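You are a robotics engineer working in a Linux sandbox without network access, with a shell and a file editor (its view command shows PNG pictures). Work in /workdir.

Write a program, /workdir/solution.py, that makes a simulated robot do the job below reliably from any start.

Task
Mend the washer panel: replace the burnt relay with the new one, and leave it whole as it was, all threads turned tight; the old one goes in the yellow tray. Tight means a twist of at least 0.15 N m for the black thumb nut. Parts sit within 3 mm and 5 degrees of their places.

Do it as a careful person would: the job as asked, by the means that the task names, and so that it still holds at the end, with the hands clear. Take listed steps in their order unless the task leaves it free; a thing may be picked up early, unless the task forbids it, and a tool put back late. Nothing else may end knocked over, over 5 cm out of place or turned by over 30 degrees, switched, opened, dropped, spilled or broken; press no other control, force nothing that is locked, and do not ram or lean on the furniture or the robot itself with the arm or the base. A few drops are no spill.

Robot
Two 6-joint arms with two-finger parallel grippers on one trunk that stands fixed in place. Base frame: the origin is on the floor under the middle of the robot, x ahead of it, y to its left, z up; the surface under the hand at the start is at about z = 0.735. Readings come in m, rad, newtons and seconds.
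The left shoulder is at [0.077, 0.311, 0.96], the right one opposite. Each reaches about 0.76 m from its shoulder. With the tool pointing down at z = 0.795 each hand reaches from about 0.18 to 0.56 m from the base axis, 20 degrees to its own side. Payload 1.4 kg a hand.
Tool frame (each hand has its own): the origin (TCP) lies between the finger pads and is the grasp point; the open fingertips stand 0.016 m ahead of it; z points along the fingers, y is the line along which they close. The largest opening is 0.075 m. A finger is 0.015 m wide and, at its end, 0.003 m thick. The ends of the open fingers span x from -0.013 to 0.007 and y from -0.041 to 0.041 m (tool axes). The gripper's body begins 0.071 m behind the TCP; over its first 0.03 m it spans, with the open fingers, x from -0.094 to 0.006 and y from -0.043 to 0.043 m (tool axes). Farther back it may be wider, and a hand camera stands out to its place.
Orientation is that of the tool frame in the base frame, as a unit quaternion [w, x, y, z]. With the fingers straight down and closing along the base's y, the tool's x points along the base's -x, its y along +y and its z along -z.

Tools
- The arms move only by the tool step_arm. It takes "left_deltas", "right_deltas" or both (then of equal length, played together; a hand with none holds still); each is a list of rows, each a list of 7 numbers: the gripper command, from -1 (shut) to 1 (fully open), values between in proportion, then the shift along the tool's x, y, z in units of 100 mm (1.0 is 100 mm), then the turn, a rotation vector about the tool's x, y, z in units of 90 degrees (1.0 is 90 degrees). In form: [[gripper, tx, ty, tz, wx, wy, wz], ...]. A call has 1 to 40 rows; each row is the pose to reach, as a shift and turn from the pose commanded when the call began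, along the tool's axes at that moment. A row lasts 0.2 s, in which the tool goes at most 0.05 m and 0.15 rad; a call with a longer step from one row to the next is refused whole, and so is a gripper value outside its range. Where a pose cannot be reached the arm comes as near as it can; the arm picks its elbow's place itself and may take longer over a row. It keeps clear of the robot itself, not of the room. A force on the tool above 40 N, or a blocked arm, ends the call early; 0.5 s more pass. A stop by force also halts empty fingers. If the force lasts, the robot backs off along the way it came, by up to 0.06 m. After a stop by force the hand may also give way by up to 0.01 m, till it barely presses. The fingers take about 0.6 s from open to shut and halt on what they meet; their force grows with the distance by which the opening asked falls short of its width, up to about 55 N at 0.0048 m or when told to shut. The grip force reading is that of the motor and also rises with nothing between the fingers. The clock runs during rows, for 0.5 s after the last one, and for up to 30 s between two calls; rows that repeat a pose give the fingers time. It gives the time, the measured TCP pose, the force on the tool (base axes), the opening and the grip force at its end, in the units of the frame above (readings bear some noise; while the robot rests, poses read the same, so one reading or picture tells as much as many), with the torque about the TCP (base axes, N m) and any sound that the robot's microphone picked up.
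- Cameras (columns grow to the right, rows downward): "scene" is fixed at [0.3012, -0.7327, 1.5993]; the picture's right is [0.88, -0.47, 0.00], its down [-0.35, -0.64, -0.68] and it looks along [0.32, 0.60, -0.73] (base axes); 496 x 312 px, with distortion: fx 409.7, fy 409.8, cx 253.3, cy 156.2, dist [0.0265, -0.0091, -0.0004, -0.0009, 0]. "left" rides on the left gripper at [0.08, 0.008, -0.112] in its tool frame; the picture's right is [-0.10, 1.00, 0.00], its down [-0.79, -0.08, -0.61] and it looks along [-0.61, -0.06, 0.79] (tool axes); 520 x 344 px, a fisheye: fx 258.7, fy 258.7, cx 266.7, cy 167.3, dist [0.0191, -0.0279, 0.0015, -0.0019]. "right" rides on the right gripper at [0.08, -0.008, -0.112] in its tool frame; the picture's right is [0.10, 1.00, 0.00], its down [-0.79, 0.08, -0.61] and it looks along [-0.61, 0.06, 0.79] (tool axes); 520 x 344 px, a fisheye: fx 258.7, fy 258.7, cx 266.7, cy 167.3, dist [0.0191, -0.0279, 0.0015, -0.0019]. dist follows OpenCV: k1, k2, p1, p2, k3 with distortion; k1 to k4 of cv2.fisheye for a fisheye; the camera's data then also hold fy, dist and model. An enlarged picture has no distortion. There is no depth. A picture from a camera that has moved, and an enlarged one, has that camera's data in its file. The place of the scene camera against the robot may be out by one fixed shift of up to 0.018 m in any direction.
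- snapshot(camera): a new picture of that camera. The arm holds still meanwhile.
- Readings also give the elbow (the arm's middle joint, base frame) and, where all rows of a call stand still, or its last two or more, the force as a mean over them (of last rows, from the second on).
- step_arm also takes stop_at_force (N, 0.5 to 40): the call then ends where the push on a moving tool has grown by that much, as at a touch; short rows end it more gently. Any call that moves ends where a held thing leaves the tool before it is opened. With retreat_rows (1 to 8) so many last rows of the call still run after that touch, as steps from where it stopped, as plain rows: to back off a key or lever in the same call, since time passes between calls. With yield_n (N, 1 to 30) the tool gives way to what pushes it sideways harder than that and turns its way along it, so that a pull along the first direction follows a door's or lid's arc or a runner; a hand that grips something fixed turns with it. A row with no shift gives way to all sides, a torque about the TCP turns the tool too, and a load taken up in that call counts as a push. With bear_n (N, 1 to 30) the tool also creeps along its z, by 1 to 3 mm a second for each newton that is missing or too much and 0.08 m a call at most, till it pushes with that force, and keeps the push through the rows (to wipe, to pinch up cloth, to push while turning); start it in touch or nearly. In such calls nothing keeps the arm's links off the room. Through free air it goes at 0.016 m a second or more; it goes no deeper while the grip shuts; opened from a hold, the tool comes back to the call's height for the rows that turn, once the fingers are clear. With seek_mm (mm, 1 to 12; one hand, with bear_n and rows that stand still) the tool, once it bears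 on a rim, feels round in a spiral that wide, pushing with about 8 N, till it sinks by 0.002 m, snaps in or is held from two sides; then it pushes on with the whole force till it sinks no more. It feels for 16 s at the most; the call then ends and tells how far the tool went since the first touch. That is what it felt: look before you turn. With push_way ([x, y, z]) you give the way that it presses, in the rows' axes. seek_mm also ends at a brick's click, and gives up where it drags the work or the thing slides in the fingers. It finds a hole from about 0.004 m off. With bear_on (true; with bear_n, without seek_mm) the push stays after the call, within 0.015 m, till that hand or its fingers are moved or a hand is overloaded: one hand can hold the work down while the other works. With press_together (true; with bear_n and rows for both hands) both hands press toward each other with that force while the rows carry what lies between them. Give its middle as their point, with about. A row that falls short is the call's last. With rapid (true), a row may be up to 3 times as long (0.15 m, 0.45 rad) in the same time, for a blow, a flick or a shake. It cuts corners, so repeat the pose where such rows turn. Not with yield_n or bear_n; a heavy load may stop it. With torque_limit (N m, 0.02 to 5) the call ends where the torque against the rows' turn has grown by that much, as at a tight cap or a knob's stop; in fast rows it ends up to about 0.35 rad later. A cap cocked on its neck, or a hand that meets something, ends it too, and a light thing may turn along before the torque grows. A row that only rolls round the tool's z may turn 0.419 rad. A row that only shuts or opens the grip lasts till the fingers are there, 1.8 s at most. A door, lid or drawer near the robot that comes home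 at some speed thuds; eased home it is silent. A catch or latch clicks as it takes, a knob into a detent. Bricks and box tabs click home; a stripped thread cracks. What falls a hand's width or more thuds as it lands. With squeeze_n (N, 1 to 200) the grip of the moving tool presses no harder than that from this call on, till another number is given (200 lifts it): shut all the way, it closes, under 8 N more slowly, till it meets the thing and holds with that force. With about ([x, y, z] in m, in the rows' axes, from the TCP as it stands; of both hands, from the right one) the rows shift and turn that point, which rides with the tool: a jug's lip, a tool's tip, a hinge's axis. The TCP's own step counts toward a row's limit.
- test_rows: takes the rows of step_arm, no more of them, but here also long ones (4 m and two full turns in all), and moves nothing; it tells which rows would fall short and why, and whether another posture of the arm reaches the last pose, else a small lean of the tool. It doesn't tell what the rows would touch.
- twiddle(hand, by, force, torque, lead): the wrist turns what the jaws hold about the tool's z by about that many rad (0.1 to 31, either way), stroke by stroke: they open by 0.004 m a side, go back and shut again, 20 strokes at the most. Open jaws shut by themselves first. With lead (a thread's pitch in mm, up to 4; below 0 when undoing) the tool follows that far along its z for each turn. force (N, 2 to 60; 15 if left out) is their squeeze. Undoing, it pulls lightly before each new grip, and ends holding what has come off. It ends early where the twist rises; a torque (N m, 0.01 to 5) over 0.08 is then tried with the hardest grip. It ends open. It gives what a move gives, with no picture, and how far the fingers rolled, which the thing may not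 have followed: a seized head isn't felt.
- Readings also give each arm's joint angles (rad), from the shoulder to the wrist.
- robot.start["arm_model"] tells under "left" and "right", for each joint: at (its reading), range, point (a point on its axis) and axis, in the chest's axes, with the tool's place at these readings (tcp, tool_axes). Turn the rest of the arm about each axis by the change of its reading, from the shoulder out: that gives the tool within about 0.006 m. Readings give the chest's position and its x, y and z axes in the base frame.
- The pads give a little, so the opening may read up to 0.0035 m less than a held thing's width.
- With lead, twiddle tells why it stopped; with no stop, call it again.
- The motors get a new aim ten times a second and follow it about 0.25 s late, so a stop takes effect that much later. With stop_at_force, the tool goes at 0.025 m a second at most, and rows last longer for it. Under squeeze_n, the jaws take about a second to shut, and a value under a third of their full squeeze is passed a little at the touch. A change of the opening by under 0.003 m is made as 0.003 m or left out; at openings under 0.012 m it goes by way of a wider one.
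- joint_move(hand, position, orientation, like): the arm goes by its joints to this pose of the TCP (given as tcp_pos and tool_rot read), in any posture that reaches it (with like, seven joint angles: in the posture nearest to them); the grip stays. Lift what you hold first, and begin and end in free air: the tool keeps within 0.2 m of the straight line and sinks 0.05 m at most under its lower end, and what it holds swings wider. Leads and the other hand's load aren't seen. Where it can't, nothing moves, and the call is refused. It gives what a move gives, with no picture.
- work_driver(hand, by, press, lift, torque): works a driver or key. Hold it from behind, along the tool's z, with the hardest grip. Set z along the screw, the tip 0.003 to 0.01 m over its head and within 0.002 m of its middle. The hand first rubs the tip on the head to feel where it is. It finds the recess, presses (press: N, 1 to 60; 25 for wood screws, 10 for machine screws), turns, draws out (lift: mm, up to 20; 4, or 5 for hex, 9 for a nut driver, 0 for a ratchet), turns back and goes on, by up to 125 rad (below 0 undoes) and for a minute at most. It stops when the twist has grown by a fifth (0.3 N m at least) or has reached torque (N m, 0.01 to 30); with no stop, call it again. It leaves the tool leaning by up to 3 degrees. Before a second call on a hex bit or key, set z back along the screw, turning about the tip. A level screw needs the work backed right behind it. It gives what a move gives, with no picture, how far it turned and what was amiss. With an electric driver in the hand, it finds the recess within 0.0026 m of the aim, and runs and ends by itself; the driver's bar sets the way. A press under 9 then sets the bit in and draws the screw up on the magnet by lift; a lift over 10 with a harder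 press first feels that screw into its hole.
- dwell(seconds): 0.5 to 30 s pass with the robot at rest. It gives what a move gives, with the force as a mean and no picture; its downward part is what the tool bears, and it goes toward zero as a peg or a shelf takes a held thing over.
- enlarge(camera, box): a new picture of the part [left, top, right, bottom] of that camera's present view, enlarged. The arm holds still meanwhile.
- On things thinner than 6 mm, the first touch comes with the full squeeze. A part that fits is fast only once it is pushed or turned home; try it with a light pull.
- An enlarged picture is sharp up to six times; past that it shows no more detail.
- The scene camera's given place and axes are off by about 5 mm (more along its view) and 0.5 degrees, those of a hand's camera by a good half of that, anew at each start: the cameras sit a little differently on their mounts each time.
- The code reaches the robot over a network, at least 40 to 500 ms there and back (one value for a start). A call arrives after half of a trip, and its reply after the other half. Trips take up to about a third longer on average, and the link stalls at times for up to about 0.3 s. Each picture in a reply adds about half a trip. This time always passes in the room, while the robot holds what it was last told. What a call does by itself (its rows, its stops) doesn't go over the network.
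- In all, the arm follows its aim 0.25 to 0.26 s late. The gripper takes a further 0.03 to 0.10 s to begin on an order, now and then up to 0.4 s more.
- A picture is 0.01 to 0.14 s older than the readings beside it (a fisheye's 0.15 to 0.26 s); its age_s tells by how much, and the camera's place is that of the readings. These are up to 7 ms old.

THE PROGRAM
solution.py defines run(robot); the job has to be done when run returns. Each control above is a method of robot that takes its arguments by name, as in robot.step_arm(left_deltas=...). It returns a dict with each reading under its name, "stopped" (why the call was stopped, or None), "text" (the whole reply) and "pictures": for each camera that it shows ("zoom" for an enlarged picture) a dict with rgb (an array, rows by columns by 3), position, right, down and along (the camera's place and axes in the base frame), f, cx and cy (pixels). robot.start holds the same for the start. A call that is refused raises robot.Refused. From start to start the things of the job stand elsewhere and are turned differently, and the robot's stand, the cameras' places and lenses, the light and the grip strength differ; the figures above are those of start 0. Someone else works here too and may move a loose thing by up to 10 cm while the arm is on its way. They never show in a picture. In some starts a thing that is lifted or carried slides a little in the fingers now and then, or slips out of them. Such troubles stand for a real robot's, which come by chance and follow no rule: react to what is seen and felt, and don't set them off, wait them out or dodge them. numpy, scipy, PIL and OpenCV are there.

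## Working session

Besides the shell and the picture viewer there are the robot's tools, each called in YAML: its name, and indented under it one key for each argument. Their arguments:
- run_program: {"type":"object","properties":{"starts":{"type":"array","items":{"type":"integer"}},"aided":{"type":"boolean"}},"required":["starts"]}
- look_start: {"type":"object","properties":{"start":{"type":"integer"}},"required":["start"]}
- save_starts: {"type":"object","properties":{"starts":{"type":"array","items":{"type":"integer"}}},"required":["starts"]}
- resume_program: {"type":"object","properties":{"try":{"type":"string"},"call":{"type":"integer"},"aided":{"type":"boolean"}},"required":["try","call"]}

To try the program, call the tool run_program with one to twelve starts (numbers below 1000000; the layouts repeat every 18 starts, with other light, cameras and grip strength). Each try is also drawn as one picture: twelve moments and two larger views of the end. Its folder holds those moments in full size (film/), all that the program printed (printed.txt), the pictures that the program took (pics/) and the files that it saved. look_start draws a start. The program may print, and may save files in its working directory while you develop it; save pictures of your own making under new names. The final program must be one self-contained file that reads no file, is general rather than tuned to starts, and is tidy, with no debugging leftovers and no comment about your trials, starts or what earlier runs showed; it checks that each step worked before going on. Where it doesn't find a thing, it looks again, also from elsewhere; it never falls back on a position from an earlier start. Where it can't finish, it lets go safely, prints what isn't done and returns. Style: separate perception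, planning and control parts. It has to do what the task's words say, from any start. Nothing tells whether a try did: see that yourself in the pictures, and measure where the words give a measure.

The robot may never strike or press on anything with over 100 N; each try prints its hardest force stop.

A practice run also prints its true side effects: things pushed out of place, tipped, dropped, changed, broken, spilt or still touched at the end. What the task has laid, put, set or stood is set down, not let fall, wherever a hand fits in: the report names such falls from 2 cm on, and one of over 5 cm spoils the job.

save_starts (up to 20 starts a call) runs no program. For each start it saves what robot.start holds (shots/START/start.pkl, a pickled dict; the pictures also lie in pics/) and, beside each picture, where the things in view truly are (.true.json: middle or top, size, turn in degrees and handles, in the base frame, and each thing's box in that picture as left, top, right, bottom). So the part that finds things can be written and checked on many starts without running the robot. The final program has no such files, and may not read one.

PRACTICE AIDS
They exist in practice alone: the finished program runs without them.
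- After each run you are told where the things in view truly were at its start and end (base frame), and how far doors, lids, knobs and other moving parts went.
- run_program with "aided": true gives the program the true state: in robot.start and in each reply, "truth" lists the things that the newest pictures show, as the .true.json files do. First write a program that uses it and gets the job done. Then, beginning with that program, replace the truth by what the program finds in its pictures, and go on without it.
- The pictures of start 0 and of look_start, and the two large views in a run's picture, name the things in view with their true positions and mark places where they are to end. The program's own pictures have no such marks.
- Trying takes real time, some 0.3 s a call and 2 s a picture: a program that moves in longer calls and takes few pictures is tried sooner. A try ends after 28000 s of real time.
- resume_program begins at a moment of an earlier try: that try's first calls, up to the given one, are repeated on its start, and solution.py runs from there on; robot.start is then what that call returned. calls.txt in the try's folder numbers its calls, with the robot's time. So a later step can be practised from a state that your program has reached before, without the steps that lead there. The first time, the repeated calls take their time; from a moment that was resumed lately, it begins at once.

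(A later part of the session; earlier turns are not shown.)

```bash
cd /workdir; cat src/f_plan.py src/g_arm.py
```

```text
# ======================================================================================
# Planning: poses, forces and clearance
# ======================================================================================

TIP = np.array([0.0, 0.0, 0.016])
LEANS = np.array([15, 20, 25, 30, 10, 36, 43, 50]) * DEG        # in the order of preference
STEEP_LEANS = np.array([45, -37]) * DEG                         # from one to the other, a lying part is tipped up
TIPPING = np.array([82, 76]) * DEG                              # so far tipped, it rocks on onto its next face
HEAD_ROOM = 0.05 * UP
EASY_BEND = 0.85                 # rad; with a straighter elbow the hand is hard to place
MOST_BEND = 2.7                  # rad; with the elbow folded farther the hand comes near the robot itself
MOST_FORCE = 36.5                # N; past these three limits the robot takes the arm for blocked
MOST_GIVE = 0.135                # m by which a command lies beyond the tool
MOST_LAG = 0.162                 # rad by which the shoulder trails its command


def aimed(place, yaw, lean, toward=None, point=TIP):
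    """The tool pointing down, turned by yaw, then leant to point toward a bearing, with its point at a place."""
    toward = yaw if toward is None else toward
    R = rotation(lean * level(toward - np.pi / 2)) @ rotation(UP * yaw) @ np.diag([-1.0, 1, -1])
    return pose(R, np.array(place) - R @ point)


def apart(one, other):
    """The least distance between two sets of balls."""
    return (np.linalg.norm(one[0][:, None] - other[0], axis=2) - one[1][:, None] - other[1]).min()


def fingers_clear(T, opening, solids, margin):
    points = carry(T, np.vstack([solid.frame() for solid in gripper(opening)[2:]]))
    return all(solid.distance(points).min() > margin for solid in solids)


def hand_clear(T, solids):
    """Whether the camera and the finger rail keep off the bench and what stands on it."""
    centres, radii = carry(T, JUTTING_BALLS[:, :3]), JUTTING_BALLS[:, 3]
    return (centres[:, 2] > radii).all() and all((solid.distance(centres) > radii + 0.004).all() for solid in solids)


def safe_height(start, end, radius, solids):
    """The top of what stands near a straight way."""
    low, high = np.minimum(start, end)[:2] - radius, np.maximum(start, end)[:2] + radius
    return max([0.0] + [solid.points[:, 2].max() for solid in solids
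                        if (solid.points[:, :2].max(0) > low).all() and (solid.points[:, :2].min(0) < high).all()])


def travel_height(tool, target, point, radius, solids):
    """How high a point of the tool has to go for all within a radius of it, and the hand, to pass over the solids."""
    start, end = carry(tool, point), carry(target, point)
    heights = [safe_height(start, end, radius, solids)]
    for *centre, size in JUTTING_BALLS:
        a, b = carry(tool, centre), carry(target, centre)
        heights.append(safe_height(a, b, size + 0.03, solids) + size - min(a[2] - start[2], b[2] - end[2]))
    return max(heights) + 0.02


def lookout(arm, place, distance=0.19):
    """A pose from which the camera has a place and its surroundings in view."""
    for nearer, lean in itertools.product((0, 0.04, 0.08, 0.14), np.array([10, 20, 30]) * DEG):
        yaw = arm.bearing_of(place)
        T = aimed(place - nearer * level(yaw), yaw / 2, lean, point=distance * UP)
        if arm.reaches(T):
            return T
    return None


class Grip:
    """The tool's pose in a part's frame, the part's width there, and the opening that goes round it."""

    def __init__(self, tool, width):
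        self.tool, self.width = tool, width
        self.opening = min(FULL_OPENING, width + 0.018)


def plan_grip(arm, part, goals, yaws, obstacles, leans=LEANS):
    """The best grip that the arm can take where the part is and at one of the goals, or None.

    The hand leans only about the line along which it closes, so the part stays upright.
    """
    def bend(T, grip, margin):
        tool = T @ grip.tool
        low = hand_clear(tool, obstacles) and arm.bend(tool)
        return low and fingers_clear(tool, grip.opening, obstacles, margin) and min(low, arm.bend(shifted(tool, HEAD_ROOM)))

    if yaws is None:
        turns = np.arange(4) * 90 * DEG if part.period else np.arange(-180, 180, 15) * DEG
        yaws = sorted(turns, key=lambda yaw: abs(wrap(yaw + yaw_of(part.pose) - arm.bearing_of(part.pose[:3, 3]))))
    offsets = (0, 0.015, 0.03) if part.size[1] > FULL_OPENING else (0,)
    for margin, yaw in itertools.product((2 * MM, -1.5 * MM), yaws):
        width, best, mark = part.size[1] if abs(np.cos(yaw)) > 0.5 else part.size[0], None, -1.0
        for lean, offset in itertools.product(leans, offsets) if width < FULL_OPENING else ():
            grip = Grip(aimed(part.hold * UP - offset * level(yaw), yaw, lean), width)
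            cost = 0.7 * abs(lean - leans[0]) + 7 * offset
            here = EASY_BEND - cost > mark and bend(part.pose, grip, margin)
            there = here and next(filter(None, (bend(T, grip, margin) for T in goals)), 0)
            if there and min(here, there, EASY_BEND) - cost > mark:
                best, mark = grip, min(here, there, EASY_BEND) - cost
        if best is not None:
            return best
    return None


def plan_stroke(arm, centre):
    """The tool's pose about a nut's centre in mid stroke, and how far it can swing to either side."""
    best, mark = None, -1.0
    for swing, lean in itertools.product(np.array([75, 62, 50, 35]) * DEG, LEANS[:4]):
        T = aimed(np.zeros(3), arm.bearing_of(centre), lean)
        bend = min(arm.bend(upright(centre + rise * UP, angle) @ T) for angle in (-swing, 0, swing) for rise in (0, 0.03))
        worth = min(bend, EASY_BEND) - 0.5 * lean + 0.35 * swing
        if bend and worth > mark:
            best, mark = (T, swing), worth
    if best is None:
        raise Trouble('no way to turn the nut')
    return best


def plan_force(arm, q, point, wanted, give=MOST_GIVE):
    """A force with up to the wanted upward part (below 0: downward) that the soft arm can exert.

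    Slanting it toward the line from the shoulder takes load off the joints, so it is
    slanted as little as will do.
    """
    T, J = arm.calibration.forward(q)
    bearing, best = arm.bearing_of(T[:3, 3]), np.zeros(3)
    for slant, share in [(0, 0), *itertools.product((0.08, 0.16, 0.24, 0.32, 0.4), (0, 0.5, 1))]:
        way = np.sign(wanted) * (UP - slant * level(share * bearing))
        lag = arm.bearing(q, way, point)
        force = way * min(abs(wanted), give / np.linalg.norm(J[:3] @ lag), MOST_LAG / abs(lag[1]),
                          MOST_FORCE / np.linalg.norm(way))
        if abs(force[2]) > abs(best[2]) + 0.3:
            best = force
    return best


def plan_helper(helper, places, puller, q_pull, width):
    """The pose in which the helper's shut fingers hold the panel down best beside the pulling hand."""
    pull = plan_force(puller, q_pull, TIP, MOST_FORCE)
    sprung = [puller.calibration.balls(q_pull + puller.bearing(q_pull, pull * s, TIP), width) for s in (0, 0.3, 0.6, 1)]
    side, best, mark = puller.outward, None, 0.0
    for place, yaw, lean, toward in itertools.product(places, (-40, -15, 15), (8, 15, 22, 29), (0, 30, 60)):
        bearing = helper.bearing_of(place)
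        T = aimed(place, bearing + side * yaw * DEG, lean * DEG, bearing + side * toward * DEG)
        q = helper.solve(T)
        if q is None or not helper.reaches(shifted(T, 0.02 * UP)):
            continue
        push = plan_force(helper, q, TIP, -MOST_FORCE)
        worth = (-push[2] - 0.3 * abs(push[1]) - 0.1 * abs(push[0])) * (0.135 + side * place[1])
        if worth > mark:
            room = min(apart(helper.calibration.balls(q, 0), balls) for balls in sprung)
            aim_room = apart(helper.calibration.balls(q + helper.bearing(q, push, TIP), 0), sprung[0])
            worth *= np.interp(min(room, aim_room), [0.007, 0.0139, 0.014], [0, 0.6, 1])
            if worth > mark:
                best, mark = T, worth
    if best is None:
        raise Trouble('no room for a second hand on the panel')
    return best


def free_spots(part, place, yaws, others):
    """Poses on the mat, nearest to a place first, at which a part has room for itself and the fingers."""
    spots = []
    for dx, dy in sorted(itertools.product((0, -0.04, -0.08), (0, 0.03, -0.03, 0.06, -0.06, 0.1, -0.1)),
                         key=lambda shift: np.hypot(*shift)):
        for yaw in yaws:
            T = upright(np.array([place[0] + dx, place[1] + dy, 0]), yaw)
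            points = carry(T, np.vstack([solid.frame() for solid in part.solids]))
            if safe_height(points.min(0), points.max(0), 0.025, others) == 0:
                spots.append(T)
    return spots


# ======================================================================================
# Control: one arm
# ======================================================================================

ROUGH_BOARD = np.array([0.5, 0.0, 0.735])                        # in the robot's base frame
FRAME_TOP, FRAME_FRONT, TRUNK_FRONT = 0.86, 0.17, 0.11           # how far the robot's own body reaches, with a margin
STIFFNESS = np.array([80.0, 80.0, 80.0, 10.0, 10.0, 10.0])       # N m per rad of each joint


class Arm:
    """Moves by joint commands that make up for the joints' friction and softness."""

    def __init__(self, robot, side):
        self.robot, self.side = robot, side
        self.outward = 1 if side == 'left' else -1
        self.chain = Chain(robot.start, side)
        self.calibration = self.partner = None
        self.friction = np.array([0.006, 0.026, 0.016, 0.010, 0.011, 0.011])     # rad of command
        self.sag = np.zeros(6)
        self.width = FULL_OPENING
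        self.load, self.heard = None, ''
        self.read(robot.start)
        self.command = self.q.copy()
        self.calibration = Calibration(self.chain, pose(None, -ROUGH_BOARD), self.q)
        self.camera_data = robot.start['pictures'][side]
        self.mount = inverse(camera_pose(self.camera_data)) @ self.chain.forward(self.q)[0]

    def read(self, reply):
        self.reading = {name: reply[f'{self.side}_{key}']
                        for name, key in (('position', 'tcp_pos'), ('orientation', 'tool_rot'), ('like', 'joint angles'))}
        q = np.array(self.reading['like'])[JOINTS]
        T, J = self.chain.forward(q)
        miss = np.array(self.reading['position']) - T[:3, 3]
        self.q = q + J[:3].T @ np.linalg.solve(J[:3] @ J[:3].T + 0.02 * np.eye(3), miss)
        self.opening = reply[f'{self.side}_opening']
        self.force = np.array(reply[f'{self.side}_ft_force'])
        self.heard += str(reply.get('heard', ''))
        if self.calibration:
            self.calibration.follow(self.q)

    def take_in(self, reply):
        """Read a reply for both arms; False if the call was stopped, which ends the push of both."""
        self.read(reply)
        self.partner.read(reply)
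        if reply['stopped']:
            self.command, self.partner.command = self.q.copy(), self.partner.q.copy()
        if self.emptied():
            raise Trouble(f'the {self.side} hand has lost what it held')
        return not reply['stopped']

    def emptied(self):
        return self.load is not None and self.opening < self.load - 0.007

    def heard_of(self, *sounds):
        return any(sound in self.heard for sound in sounds)

    @property
    def tool(self):
        return self.calibration.forward(self.q)[0]

    @property
    def tip(self):
        return carry(self.tool, TIP)

    def is_at(self, target, sideways=6 * MM, height=5.5 * MM):
        error = self.tip - carry(target, TIP)
        return np.linalg.norm(error[:2]) < sideways and abs(error[2]) < height

    def bearing_of(self, place):
        """The way from the shoulder to a place."""
        way = place - carry(self.calibration.foot(), self.chain.points[0])
        return np.arctan2(way[1], way[0])

    def solve(self, target):
        """Joint angles, well within their limits, for a pose of the tool, or None."""
        bearing = self.bearing_of(target[:3, 3])
        roll = wrap(bearing - np.arctan2(-target[0, 1], target[1, 1]))
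        q = solve_joints(self.calibration.forward, target, [-bearing, 0.6, 1.3, 1.0, np.pi / 2, roll])
        return q if q is not None and self.within_limits(q, 0.15) and self.clear_of_robot(q) else None

    def clear_of_robot(self, q):
        centres, radii = self.calibration.balls(q, FULL_OPENING)
        x, _, z = carry(inverse(self.calibration.foot()), centres).T - radii
        return q[2] < MOST_BEND and (x > np.where(z < FRAME_TOP, FRAME_FRONT, TRUNK_FRONT)).all()

    def reaches(self, target):
        return self.solve(target) is not None

    def bend(self, target):
        """How far the elbow is bent with the tool at a pose; 0 if that is out of reach."""
        q = self.solve(target)
        return 0.0 if q is None else q[2]

    def joints_for(self, target, near=None):
        q = solve_joints(self.calibration.forward, target, self.q if near is None else near)
        if q is None or not self.within_limits(q, 0.02):
            raise Trouble(f'the {self.side} hand cannot reach {target[:3, 3].round(3)}')
        return q

    def within_limits(self, q, margin):
        low, high = self.chain.limits.T
        return bool((q > low + margin).all() and (q < high - margin).all() and q[2] > 0.3 + margin)

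    def play(self, commands, widths=None, **options):
        """Send joint commands as rows, adding rows where a step would be too long."""
        widths = [self.width] * len(commands) if widths is None else widths
        low, high = self.chain.limits.T
        low = np.maximum(low + 0.005, [-9, -9, 0.3, -9, -9, -9])
        steps, last = [], self.command
        for q, width in zip(commands, widths):
            q = np.clip(q, low, high - 0.005)
            move = gap(self.chain.forward(q)[0], self.chain.forward(last)[0])
            count = int(max(np.linalg.norm(move[:3]) / 0.044, np.linalg.norm(move[3:]) / 0.14) / (3 if options.get('rapid') else 1)) + 1
            steps += [(last + (q - last) * (k + 1) / count, width) for k in range(count)]
            last = q
        for first in range(0, len(steps), 40):
            origin, rows = inverse(self.chain.forward(self.command)[0]), []
            for q, width in steps[first:first + 40]:
                row = origin @ self.chain.forward(q)[0]
                rows.append([float(v) for v in (np.clip(2 * width / FULL_OPENING - 1, -1, 1), *row[:3, 3] * 10,
                                                *turn_of(row[:3, :3]) / (np.pi / 2))])
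            reply = self.robot.step_arm(**{f'{self.side}_deltas': rows}, **options)
            self.command, self.width = q, width
            if not self.take_in(reply):
                return False
            if any('out of reach' in key for key in reply):
                self.restart()
                return False
        return True

    def restart(self):
        """Make the measured pose the commanded one, whatever the command was; False if that is refused."""
        try:
            reply = self.robot.joint_move(hand=self.side, **self.reading)
        except self.robot.Refused:
            return False
        self.command = self.q.copy()
        self.take_in(reply)
        return True

    def settle(self):
        for _ in range(5):
            before = self.q
            self.take_in(self.robot.dwell(seconds=0.5))
            if np.abs(self.q - before).max() < 0.004:
                break

    def lead(self, path, start=None):
        """Commands that run ahead of a joint path by the friction of the joints that move."""
        moves = np.diff([self.q if start is None else start, *path], axis=0)
        return np.array(path) + self.sag + self.friction * np.clip(moves / 0.0004, -1, 1)

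    def follow(self, path, free=True):
        """Go along a joint path and come to rest at its end, or give False. A move in free air teaches the friction."""
        before, commands = self.q, self.lead(path)
        end, ahead = path[-1], commands[-1] - path[-1] - self.sag
        arrived = self.play([*commands, commands[-1], commands[-1], end + self.sag + 0.3 * ahead])
        if arrived and free:
            last = end - (path[-8] if len(path) >= 8 else before)
            sliding = (np.abs(ahead) > 0.99 * self.friction) & (last * np.sign(ahead) > 0.015)
            miss = sliding * np.clip(end - self.q, -0.008, 0.008)
            self.friction = np.maximum(self.friction + 0.15 * miss * np.sign(ahead), 0.002)
            self.sag += 0.15 * miss
        return arrived

    def line(self, target, pace=0.01, start=None):
        """The joint path of a straight move of the tool, easing in and out."""
        path = [self.q if start is None else start]
        here = self.calibration.forward(path[0])[0]
        move = gap(target, here)
        for s in eased(int(1.5 * max(np.linalg.norm(move[:3]) / pace, np.linalg.norm(move[3:]) / (4 * pace))) + 2):
            path.append(self.joints_for(nudged(here, move * s), path[-1]))
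        return path[1:]

    def arc(self, target, start, pace=0.03):
        """The path of a move that is straight in the joints."""
        end = self.solve(target)
        if end is None:
            raise Trouble(f'the {self.side} hand cannot reach {target[:3, 3].round(3)}')
        way = np.linalg.norm(target[:3, 3] - self.calibration.forward(start)[0][:3, 3])
        return [start + (end - start) * s for s in eased(int(1.5 * max(way, np.abs(end - start).max() / 3) / pace) + 2)]

    def lift(self, height, pace=0.01):
        """The path straight up, or that of the shoulder alone where the arm would be overstretched."""
        try:
            return self.line(shifted(self.tool, UP * height), pace)
        except Trouble:
            return [self.q + np.eye(6)[1] * height / self.swing(TIP)[2] * s for s in eased(6)]

    def rise(self, height, pace=0.01):
        self.follow(self.lift(height, pace), free=False)

    def glide(self, target, pace=0.01, free=True):
        self.follow(self.line(target, pace), free)

    def trim(self, target, point, tolerance, height=1.5 * MM, tries=6, spin=0.025):
        """Bring a point of the tool to its place in the target by short pushes on single joints."""
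        goal, boost = carry(target, point), np.zeros(6)
        for _ in range(tries):
            T, J = self.calibration.forward(self.q)
            J = np.vstack([J[:3] - skew(T[:3, :3] @ point) @ J[3:], J[3:]])
            error = np.r_[goal - carry(T, point), gap(target, T)[3:]]
            flat, turn = np.linalg.norm(error[:2]), np.linalg.norm(error[3:])
            if flat < tolerance and abs(error[2]) < height and turn < 0.025 and abs(error[5]) < spin:
                return True
            coarse = flat > 3 * MM or abs(error[2]) > height or turn > 0.025
            used = np.array([coarse] * 3 + [True] * 3)
            weight = np.array([1, 1, 0.7 * coarse, 0.05, 0.05, 0.05])
            A = J * weight[:, None] * used
            wanted = np.linalg.solve(A.T @ A + 0.02 ** 2 * np.eye(6), A.T @ (error * weight))
            way = np.sign(wanted) * (np.abs(wanted) > [0.002, 0.002, 0.003, 0.0009, 0.0012, spin / 3])
            before, push = self.q, np.abs(way) * wanted + way * (self.friction + boost)
            self.play([before + self.sag + push * s for s in (0.6, 1, 1, 1, 0.3)])
            stuck = (way != 0) & ((self.q - before) * way < 0.3 * np.abs(wanted))
            boost = np.where(stuck, boost + 0.002, 0.0)
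        return False

    def swing(self, point):
        """How a point of the tool moves for each radian of the shoulder's lift."""
        T, J = self.calibration.forward(self.q)
        return J[:3, 1] + np.cross(J[3:, 1], T[:3, :3] @ point)

    def dip(self, point, depth):
        """Lower a point of the tool by the shoulder alone, so that no other joint's friction leads it astray."""
        move = np.eye(6)[1] * depth / -self.swing(point)[2]
        commands = self.lead([self.q + move * s for s in (0.3, 0.6, 0.85, 1)])
        self.play([*commands, commands[-1]])

    def set_width(self, width, squeeze=None):
        self.load = None
        self.play([self.command], [width], **({} if squeeze is None else {'squeeze_n': squeeze}))

    def ramp(self, command, rows):
        return self.play([self.command + (command - self.command) * s for s in eased(rows)])

    def relax(self):
        """Take all push off the motors."""
        lag = np.abs(self.command - self.q).max()
        if lag < 0.1 or not self.restart():
            self.ramp(self.q + self.sag, 2 + int(lag / 0.05))

    def bearing(self, q, force, point, torque=(0, 0, 0)):
        """How far the commands must lie beyond q for the tool to exert a force at a point of its own."""
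        T, J = self.calibration.forward(q)
        return J.T @ np.r_[force, np.cross(T[:3, :3] @ point, force) + torque] / STIFFNESS

    def picture(self, aim, half):
        """An enlarged picture about a point in the camera's frame; half is its half width in px."""
        data = self.camera_data
        off = np.hypot(aim[0], aim[1]) + 1e-9
        centre = np.array([data['cx'], data['cy']]) + data['f'] * np.arctan2(off, aim[2]) * aim[:2] / off
        centre = np.clip(centre, half, np.array(data['rgb'].shape[1::-1]) - half)
        frame = [int(v) for v in (*(centre - half), *(centre + half))]
        return Picture(self.robot.enlarge(camera=self.side, box=frame)['pictures']['zoom'])


def eased(count):
    s = np.arange(1, count + 1) / count
    return s * s * (3 - 2 * s)
```

```bash
cd /workdir; cat src/c_edges.py src/e_model.py
```

```text
# ======================================================================================
# Perception: matching shapes to pictures (all in the camera's frame)
# ======================================================================================

HUE_FIRST = (np.eye(3) - 0.6 / 3).astype(np.float32)      # plays brightness down, and shadows with it
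SHADOW = 0.45                                             # share of the light left in a shadow
BLOOM = 0.3                                               # px by which light spreads into dark
SLACK = [0.6 * MM, 0.6 * MM, 0.004]                       # how a part lies in a seat that has some play


class Picture:
    """An enlarged, hence undistorted, picture."""

    def __init__(self, data):
        self.rgb = data['rgb'].astype(np.float32)
        self.f = data['f']
        self.centre = np.array([data['cx'], data['cy']])
        self.size = np.array(self.rgb.shape[1::-1])

    def pixels(self, points):
        return points[..., :2] / points[..., 2:] * self.f + self.centre

    def rays(self, pixels):
        return np.c_[(pixels - self.centre) / self.f, np.ones(len(pixels))]

    def colours(self, pixels):
        pixels = pixels.astype(np.float32)
        return cv2.remap(self.rgb, pixels[..., 0], pixels[..., 1], cv2.INTER_LINEAR,
                         borderMode=cv2.BORDER_REPLICATE)


def camera_pose(data):
    return pose(squared(np.array([data['right'], data['down'], data['along']]).T), data['position'])


def cast(solids, rays):
    """Depth, index of the solid (-1 for none) and face normal that each ray meets."""
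    depth, which, normal = np.full(len(rays), np.inf), np.full(len(rays), -1), np.zeros((len(rays), 3))
    for i, solid in enumerate(solids):
        z = solid.points[:, 2:]
        if z.max() < 0.01:
            continue
        near = np.arange(len(rays))
        if z.min() > 0.01:
            seen = solid.points[:, :2] / z
            near = near[((rays[:, :2] >= seen.min(0)) & (rays[:, :2] <= seen.max(0))).all(1)]
        if not len(near):
            continue
        slope = rays[near] @ solid.normals.T
        t = -solid.offsets / np.where(np.abs(slope) < 1e-12, 1e-12, slope)
        entries = np.where(slope < 0, t, -np.inf)
        face, entry = entries.argmax(1), entries.max(1)
        hit = (entry <= np.where(slope < 0, np.inf, t).min(1)) & (entry > 0) & (entry < depth[near])
        near = near[hit]
        depth[near], which[near], normal[near] = entry[hit], i, solid.normals[face[hit]]
    return depth, which, normal


def shade(solids, which, normal, up):
    colours = np.array([solid.colour for solid in solids] + [MAT])
    return colours[which] * np.where(which < 0, 1, 0.68 + 0.32 * (normal @ up))[:, None]


def outline(picture, solids, others, up, step=7.0):
    """Points on the solids' visible edges, their normals in the picture, the colour steps there and their solids.

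    Each has two steps: with what lies behind the edge lit, and in shadow. Zero stands for any step.
    """
    points, ways, owner = [np.zeros((0, 3))], [np.zeros((0, 3))], [np.zeros(0, int)]
    for i, solid in enumerate(solids):
        if solid.dull:
            continue
        front = solid.offsets[solid.edges[:, 2:]] > 0
        shown = (front[:, 0] != front[:, 1]) | (front[:, 0] & solid.crease)
        a, b = solid.points[solid.edges[shown, 0]], solid.points[solid.edges[shown, 1]]
        if not len(a):
            continue
        length = np.linalg.norm(b - a, axis=1) * picture.f / np.maximum((a[:, 2] + b[:, 2]) / 2, 0.12)
        ends = np.cumsum(length)
        marks = np.arange(step / 2, ends[-1], step)
        k = np.searchsorted(ends, marks)
        points.append(b[k] + (a - b)[k] * ((ends[k] - marks) / length[k])[:, None])
        ways.append((b - a)[k])
        owner.append(np.full(len(k), i))
    points, ways, owner = np.vstack(points), np.vstack(ways), np.concatenate(owner)
    pixels = picture.pixels(points)
    keep = (points[:, 2] > 0.04) & ((pixels > 4) & (pixels < picture.size - 5)).all(1)
    points, ways, owner, pixels = points[keep], ways[keep], owner[keep], pixels[keep]
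    along = ways[:, :2] - points[:, :2] / points[:, 2:] * ways[:, 2:]
    normals = along[:, ::-1] * [-1, 1] / (np.linalg.norm(along, axis=1)[:, None] + 1e-12)
    probes = pixels + np.array([-2.5, -0.15, 0.15, 2.5])[:, None, None] * normals
    everything = solids + others
    depth, which, faces = cast(everything, picture.rays(probes.reshape(-1, 2)))
    colour = shade(everything, which, faces, up).reshape(4, -1, 3)
    behind = depth.reshape(4, -1)[1:3] - points[:, 2]
    own = (which.reshape(4, -1)[1:3] == owner) & (behind < MM)
    steps = np.linalg.norm(np.diff(colour, axis=0), axis=2)
    shiny = np.array([solid.shiny for solid in solids])[owner]
    keep = own.any(0) & (behind.min(0) > -MM) & (steps[0] < 25) & ((steps[1] > 40) | shiny) & (steps[2] < 25)
    dimmed = colour[1:3] * np.where(own, 1, SHADOW)[..., None]
    jumps = np.stack([colour[2] - colour[1], dimmed[1] - dimmed[0]], 1) * ~shiny[:, None, None]
    return points[keep], normals[keep], jumps[keep], owner[keep]


def find_edges(picture, pixels, normals, jumps, reach):
    """How far along each normal the expected colour step lies, and how well it shows (0 to 1)."""
    offsets = np.arange(-reach - 4, reach + 4.1)
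    line = pixels[:, None] + offsets[None, :, None] * normals[:, None]
    aside = (normals[:, ::-1] * [1, -1])[:, None]
    profile = sum(picture.colours(line + k * aside) for k in range(-2, 3)) / 5
    slope = gaussian_filter1d(profile @ HUE_FIRST, 1.1, axis=1, order=1)[:, 3:-3]
    jumps = jumps @ HUE_FIRST
    offsets = offsets[4:-4]
    size, change = np.linalg.norm(jumps, axis=2, keepdims=True), np.linalg.norm(slope, axis=2)[:, None]
    rise = np.where(size > 0, np.einsum('nrc,nkc->nkr', slope, jumps / (size + 1e-6)), change)
    before, here, after = rise[..., :-2], rise[..., 1:-1], rise[..., 2:]
    likeness = here / (change[..., 1:-1] + 1e-6)
    strength = np.clip(here / (0.12 * np.maximum(size, [[20], [40]])), 0, 1)
    peak = (here >= before) & (here > after) & (likeness > [[0.55], [0.7]]) & (here > 1.2) & (strength > 0.25)
    strength *= [[1], [0.7]]
    score = peak * strength * likeness * np.exp(-0.5 * (offsets / reach) ** 2)
    best = np.arange(len(pixels)), *np.unravel_index(score.reshape(len(pixels), -1).argmax(1), score.shape[1:])
    a, b, c = before[best], here[best], after[best]
    found = score[best] > 0
    distance = offsets[best[2]] + 0.5 * (a - c) / np.minimum(a - 2 * b + c, -1e-6) + BLOOM * np.sign(jumps[:, 0].sum(1))
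    return distance * found, strength[best] * found


class Match:
    """A fitted pose; count edge points, a share of all that should show, agree with it."""

    def __init__(self, T, count=0, share=0.0, spread=None, slides=None):
        self.pose, self.count, self.share, self.spread, self.slides = T, count, share, spread, slides


def slid(slides):
    return [upright([x, y, 0], yaw) for x, y, yaw in slides.reshape(-1, 3)]


def fit_shape(pictures, solids, T, others, up, freedom, reaches=(10, 6, 3, 3), pivot=None, step=7.0, loose=()):
    """Refine the pose T of a shape. Freedom is how far it may stray along and about the pivot's axes.

    Each loose group of solids belongs to the shape, but may slide a little in its level plane.
    """
    pivot = np.eye(4) if pivot is None else pivot
    prior, moved = np.diag(1 / np.r_[freedom, SLACK * len(loose)] ** 2), np.zeros(6 + 3 * len(loose))
    group = np.repeat(np.arange(-1, len(loose)), [len(solids), *map(len, loose)])
    for reach in reaches:
        shape, frame, rows = placed(solids, T), T @ pivot, []
        for body, slide in zip(loose, slid(moved[6:])):
            shape += placed(body, T @ slide)
        for picture in pictures:
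            points, normals, jumps, owner = outline(picture, shape, others, up, step)
            if not len(points):
                continue
            span = max(3, round(reach * (picture.f / pictures[0].f) ** 0.7))
            distance, weight = find_edges(picture, picture.pixels(points), normals, jumps, span)
            pull = np.c_[normals, -(normals * points[:, :2]).sum(1) / points[:, 2]] * (picture.f / points[:, 2:])
            sliding = np.c_[pull @ T[:3, :2], np.cross(points - T[:3, 3], pull) @ T[:3, 2]]
            rows.append(np.column_stack([pull @ frame[:3, :3], np.cross(points - frame[:3, 3], pull) @ frame[:3, :3],
                                         *[sliding * (group[owner, None] == k) for k in range(len(loose))],
                                         distance, weight, np.full(len(points), span),
                                         np.maximum(1.3, 0.35 * MM * picture.f / points[:, 2])]))
        if not rows:
            return Match(T)
        rows = np.vstack(rows)
        J, (distance, weight, span, tolerance) = rows[:, :-4], rows[:, -4:].T
        change = np.zeros(len(moved))
        for width in np.geomspace(0.6, 0.15, 8):
            trust = 0.4 * weight / (1 + ((distance - J @ change) / np.maximum(width * span, 0.7)) ** 2) ** 2
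            information = J.T @ (J * trust[:, None]) + prior
            change = np.linalg.solve(information, J.T @ (trust * distance) - prior @ moved)
        moved += change
        T = frame @ twist(change[:6]) @ inverse(pivot)
    good = (weight > 0) & (np.abs(distance - J @ change) < tolerance)
    return Match(T, int(good.sum()), float(good.mean()), np.linalg.inv(information), moved[6:])


def sweep(picture, solids, starts, others, up, frame, ranges, keep=1, step=12.0, blur=2.5):
    """Try a grid of shifts and turns in the given frame from some poses; those whose edges match best."""
    soft = cv2.GaussianBlur(picture.rgb @ HUE_FIRST, (0, 0), blur)
    slopes = np.concatenate([cv2.Sobel(soft, -1, 1, 0), cv2.Sobel(soft, -1, 0, 1)], 2) / 8
    slopes /= np.linalg.norm(slopes, axis=2, keepdims=True) + 4 / blur
    cells = np.stack(np.meshgrid(*[np.arange(np.size(r)) for r in ranges], indexing='ij'), -1).reshape(-1, 6)
    grid = np.stack([np.atleast_1d(r)[c] for r, c in zip(ranges, cells.T)], 1).astype(float)
    found = []
    for T in starts:
        points, normals, jumps, _ = outline(picture, placed(solids, T), others, up, step)
        jumps = jumps @ HUE_FIRST
        jumps *= [[1], [0.85]] / (np.linalg.norm(jumps, axis=2, keepdims=True) + 1e-6)
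        wanted = np.concatenate([normals[:, None, :1] * jumps, normals[:, None, 1:] * jumps], 2).astype(np.float32)
        local, scores, shiny = carry(inverse(frame), points), [], ~jumps.any((1, 2))
        for part in np.array_split(grid, len(grid) // 500 + 1):
            tried = carry(frame, local @ rotation(part[:, 3:]).transpose(0, 2, 1) + part[:, None, :3])
            pixels = np.rint(picture.pixels(tried)).astype(int)
            inside = ((pixels >= 0) & (pixels < picture.size)).all(2)
            pixels = np.clip(pixels, 0, picture.size - 1)
            there = slopes[pixels[..., 1], pixels[..., 0]]
            agreement = np.maximum(*[np.einsum('knc,nc->kn', there, wanted[:, k]) for k in range(2)])
            across = there[:, shiny, :3] * normals[shiny, :1] + there[:, shiny, 3:] * normals[shiny, 1:]
            agreement[:, shiny] = np.linalg.norm(across, axis=2)
            scores.append((np.maximum(agreement, 0) ** 2 * inside).sum(1) / (len(points) + 3))
        scores = np.concatenate(scores)
        for _ in range(keep):
            best = scores.argmax()
            found.append((scores[best], frame @ twist(grid[best]) @ inverse(frame) @ T))
            scores[np.abs(cells - cells[best]).max(1) <= 2] = -1
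    return [T for _, T in sorted(found, key=lambda entry: -entry[0])[:keep]]


def likeness(rgb, colour):
    """How well colours agree, from 0 to 1. Brightness counts for little, as glare and shade change it."""
    difference = rgb - colour
    bright = difference.mean(-1)
    strength = np.linalg.norm(colour - colour.mean(-1, keepdims=True), axis=-1)
    hue = np.linalg.norm(difference - bright[..., None], axis=-1) / (10 + 0.3 * strength)
    return np.exp(-0.5 * (hue ** 2 + (bright / 55) ** 2))


def white_balance(picture, solids, up):
    """The gains that turn the picture's colours into the model's, judged on the board and the mat."""
    pixels = np.array(list(itertools.product(*[np.linspace(5, size - 6, 36) for size in picture.size])))
    _, which, normal = cast(solids, picture.rays(pixels))
    model, seen = shade(solids, which, normal, up), picture.colours(pixels[None])[0]
    usable = (model.min(1) > 100) & (seen.max(1) < 250) & (seen[:, 2] > 0.95 * seen[:, 0]) & (seen.min(1) > 40)
    return np.median(model[usable] / seen[usable], axis=0) if usable.sum() > 30 else np.ones(3)


def blobs(score, footprint, yaws):
    """How well, and at which yaw, a footprint (corners, in cells) covers a high score and is ringed by a low one."""
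    radius = int(np.linalg.norm(footprint, axis=1).max()) + 6
    best, turn = np.full(score.shape, -1.0, np.float32), np.zeros(score.shape)
    for yaw in yaws:
        inner = np.zeros((2 * radius + 1,) * 2, np.uint8)
        corners = (footprint @ rotation(UP * yaw)[:2, :2].T)[:, ::-1] + radius
        cv2.fillConvexPoly(inner, cv2.convexHull(np.rint(corners * 16).astype(np.int32)), 1, shift=4)
        ring = cv2.dilate(inner, np.ones((11, 11), np.uint8)) - cv2.dilate(inner, np.ones((3, 3), np.uint8))
        here = cv2.filter2D(score, -1, (inner / inner.sum() - ring / ring.sum()).astype(np.float32),
                            borderType=cv2.BORDER_CONSTANT)
        turn[here > best] = yaw
        best = np.maximum(best, here)
    return best, turn


def circles(image, radius):
    """How well the edges about each cell run in a circle."""
    slope = cv2.Sobel(image, -1, 1, 0) + 1j * cv2.Sobel(image, -1, 0, 1)
    way = (slope ** 2).sum(2) / ((np.abs(slope) ** 2).sum(2) + 20 ** 2)
    marks = np.arange(-int(radius) - 3, int(radius) + 4)
    offset = marks + 1j * marks[:, None]
    ring = np.exp(-0.5 * (np.abs(offset) - radius) ** 2)
    return fftconvolve(way, ring / ring.sum() * np.exp(-2j * np.angle(offset)), 'same').real


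def peaks(score, keep):
    """The cells of the highest peaks; one near the middle counts for more."""
    cells, radius = np.argwhere((score == maximum_filter(score, 11)) & (score > 0.06)), len(score) / 2
    worth = score[tuple(cells.T)] / (1 + ((cells / radius - 1) ** 2).sum(1))
    return [tuple(cells[k]) for k in np.argsort(-worth)[:keep]]


def read_print(picture, T, turns, reach=6):
    """How well the relay's print shows (up to 1), in light or shade, and the pose at which it does.

    It is sought at some turns from T, and within a reach of so many fifths of a millimetre.
    """
    sheet, found = np.zeros((61, 61), np.float32), []
    for stroke in RELAY_PRINT:
        cv2.polylines(sheet, [np.int32(16 * (30 + np.array(stroke) * [5, -5]))], False, 1, shift=4)
    y, x = np.meshgrid(*[np.arange(30 + reach, -31 - reach, -1) * MM / 5] * 2)
    for turned in (T @ upright([0, 0, 0], turn) for turn in turns):
        green = picture.colours(picture.pixels(carry(turned, np.stack([x, y, np.full_like(x, 17 * MM)], -1))))[..., 1]
        ink = cv2.morphologyEx(np.log(green + 5), cv2.MORPH_TOPHAT, np.ones((11, 11)))
        scores = cv2.matchTemplate(*[cv2.GaussianBlur(image, (0, 0), 1.5) for image in (ink, sheet)], cv2.TM_CCOEFF_NORMED)
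        _, score, _, (column, row) = cv2.minMaxLoc(scores)
        found.append((score, turned @ pose(None, np.array([reach - row, reach - column, 0]) * MM / 5)))
    return max(found, key=lambda entry: entry[0])


def relay_marks(picture, T, others):
    """How far the print and the pins speak for a relay at T (above 0) or against it. What is hidden says nothing."""
    top = carry(T, UP * 17 * MM)
    facing = np.clip(5 * (-T[:3, 2] @ top / np.linalg.norm(top) - 0.15), 0, 1)
    pins = np.array([pin.points.mean(0) - UP * 0.6 * MM for pin in RELAY_PINS])
    spots = pins[:, None] + np.array(list(itertools.product((-0.4, 0, 0.4), (-0.5, 0, 0.5), (-0.3, 0.3)))) * MM
    left, middle, right = (picture.colours(picture.pixels(carry(T, spots + [0, aside * MM, 0]))).mean(-1) + 5
                           for aside in (-2.2, 0, 2.2))
    contrast = np.log(middle / np.maximum(left, right)).max(1)
    pins = carry(T, pins)
    shown = cast(placed(NEW_RELAY[:1], T) + others, pins / pins[:, 2:])[0] > pins[:, 2]
    return facing * np.clip((read_print(picture, T, (0, np.pi))[0] - 0.5) / 0.6, -0.5, 0.5) + np.mean(shown * (np.clip(contrast / 0.3, 0, 1) - 0.5))
# ======================================================================================
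# Planning: arm kinematics and their calibration
# ======================================================================================

JOINTS = [0, 1, 3, 4, 5, 6]          # the six that move, among the seven read


class Chain:
    """The arm as its motors read it, in the robot's base frame."""

    def __init__(self, start, side):
        model, chest = start['arm_model'][side], np.array(start['chest position'])
        self.rest = np.array(model['at'])[JOINTS]
        self.limits = np.array(model['range'])[JOINTS]
        self.points = np.array(model['point'])[JOINTS] + chest
        axes = np.array(model['axis'])[JOINTS]
        self.axes = axes / np.linalg.norm(axes, axis=1)[:, None]
        self.skews = [skew(axis) for axis in self.axes]
        self.tool = pose(squared(np.array(model['tool_axes']).T), np.array(model['tcp']) + chest)

    def links(self, q):
        """The tool's pose, a point on each joint's axis, and the axes."""
        R, t, points, axes = np.eye(3), np.zeros(3), [], []
        for point, axis, K, angle in zip(self.points, self.axes, self.skews, q - self.rest):
            points.append(R @ point + t)
            axes.append(R @ axis)
            turn = np.eye(3) + np.sin(angle) * K + (1 - np.cos(angle)) * K @ K
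            t = t + R @ (point - turn @ point)
            R = R @ turn
        return pose(R, t) @ self.tool, np.array(points), np.array(axes)

    def forward(self, q):
        """The tool's pose and the Jacobian."""
        T, points, axes = self.links(q)
        return T, np.vstack([np.cross(axes, T[:3, 3] - points).T, axes.T])


def solve_joints(forward, target, q):
    """Joint angles near q that give the target pose, or None."""
    q = np.array(q, float)
    for _ in range(25):
        T, J = forward(q)
        error = gap(target, T)
        if np.abs(error).max() < 1e-5:
            return q
        change = np.linalg.solve(J.T @ J + 1e-6 * np.eye(6), J.T @ error)
        q += change * min(1, 0.4 / np.abs(change).max())
    return None


class Calibration:
    """Kalman filter for where the tool truly is in the board's frame.

    The state holds the joints' offsets, the shift and turn of the arm's foot, the play of
    each joint, and a local remainder that is forgotten as the arm moves on.
    """
    OFFSET, FOOT, PLAY, LOCAL = (slice(6 * k, 6 * k + 6) for k in range(4))
    LOCAL_SPREAD = np.array([0.8 * MM] * 3 + [0.004] * 3)
    PLAY_WIDTH = np.array([0.004, 0.002, 0.002, 0.002, 0.002, 0.002])

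    def __init__(self, chain, base, q):
        self.chain, self.base, self.q = chain, base, q
        self.slack = np.zeros(6)
        self.state = np.zeros(24)
        self.state[self.PLAY] = [-0.003, 0, 0, 0, -0.001, -0.001]
        self.spread = np.diag(np.r_[[0.02, 0.02, 0.02, 0.05, 0.05, 0.06], [0.03, 0.03, 0.015], [0.01, 0.01, 0.05],
                                    [0.002] * 6, self.LOCAL_SPREAD] ** 2)

    def follow(self, q):
        """Take note that the motors have gone to q."""
        self.slack = np.clip(self.slack + (q - self.q) / self.PLAY_WIDTH, -1, 1)
        kept = np.ones(24)
        kept[self.LOCAL] = np.exp(-np.linalg.norm((q - self.q) * [3, 3, 3, 2, 2, 1]))
        self.state *= kept
        self.spread *= np.outer(kept, kept)
        self.spread[self.LOCAL, self.LOCAL] += np.diag(self.LOCAL_SPREAD ** 2 * (1.02 - kept[-1] ** 2))
        self.q = q

    def loosen(self):
        """Allow that the board has been shifted."""
        self.spread[self.FOOT, self.FOOT] += np.diag([0.005, 0.005, 0, 0, 0, 0.01]) ** 2

    def forward(self, q):
        x = self.state
        T, J = self.chain.forward(q + x[self.OFFSET] + x[self.PLAY] * self.slack)
        base = self.foot()
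        return nudged(base @ T, x[self.LOCAL]), np.vstack([base[:3, :3] @ J[:3], base[:3, :3] @ J[3:]])

    def foot(self):
        """The robot's base frame in the board's."""
        return twist(self.state[self.FOOT]) @ self.base

    def balls(self, q, opening):
        """Centres and radii of balls that cover the hand and the forearm."""
        T, points, axes = self.chain.links(q + self.state[self.OFFSET])
        fingers = [(x, side * (y + opening / 2 / MM), z, r) for x, y, z, r in FINGER_BALLS for side in (-1, 1)]
        hand = np.array(fingers + BODY_BALLS) * MM
        motor = axes[4] * np.sign(axes[4] @ (points[4] - points[5]))
        arm = [points[4] - 0.02 * motor, points[4] + 0.025 * motor, points[3] - 0.02 * axes[3], points[3] + 0.02 * axes[3],
               *[points[3] + s * (points[2] - points[3]) for s in (0.2, 0.4, 0.6)]]
        centres = carry(self.foot(), np.vstack([carry(T, hand[:, :3]), arm]))
        return centres, np.r_[hand[:, 3], [0.036] * len(arm)]

    def _sensitivity(self):
        T, J = self.forward(self.q)
        foot = np.eye(6)
        foot[:3, 3:] = -skew(T[:3, 3])
        return T, np.hstack([J, foot, J * self.slack, np.eye(6)])

    def doubt(self):
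        """How far off the tool's place and its turn may be."""
        _, H = self._sensitivity()
        variance = np.diag(H @ self.spread @ H.T)
        return np.sqrt(variance[:3].max()), np.sqrt(variance[3:].max())

    def learn(self, seen, spread):
        """Take in a seen tool pose with its covariance, in the board's axes."""
        before = self.state.copy()
        for _ in range(3):
            T, H = self._sensitivity()
            gain = self.spread @ H.T @ np.linalg.inv(H @ self.spread @ H.T + spread)
            self.state = before + gain @ (gap(seen, T) + H @ (self.state - before))
        self.spread -= gain @ H @ self.spread
        self.spread = (self.spread + self.spread.T) / 2
```

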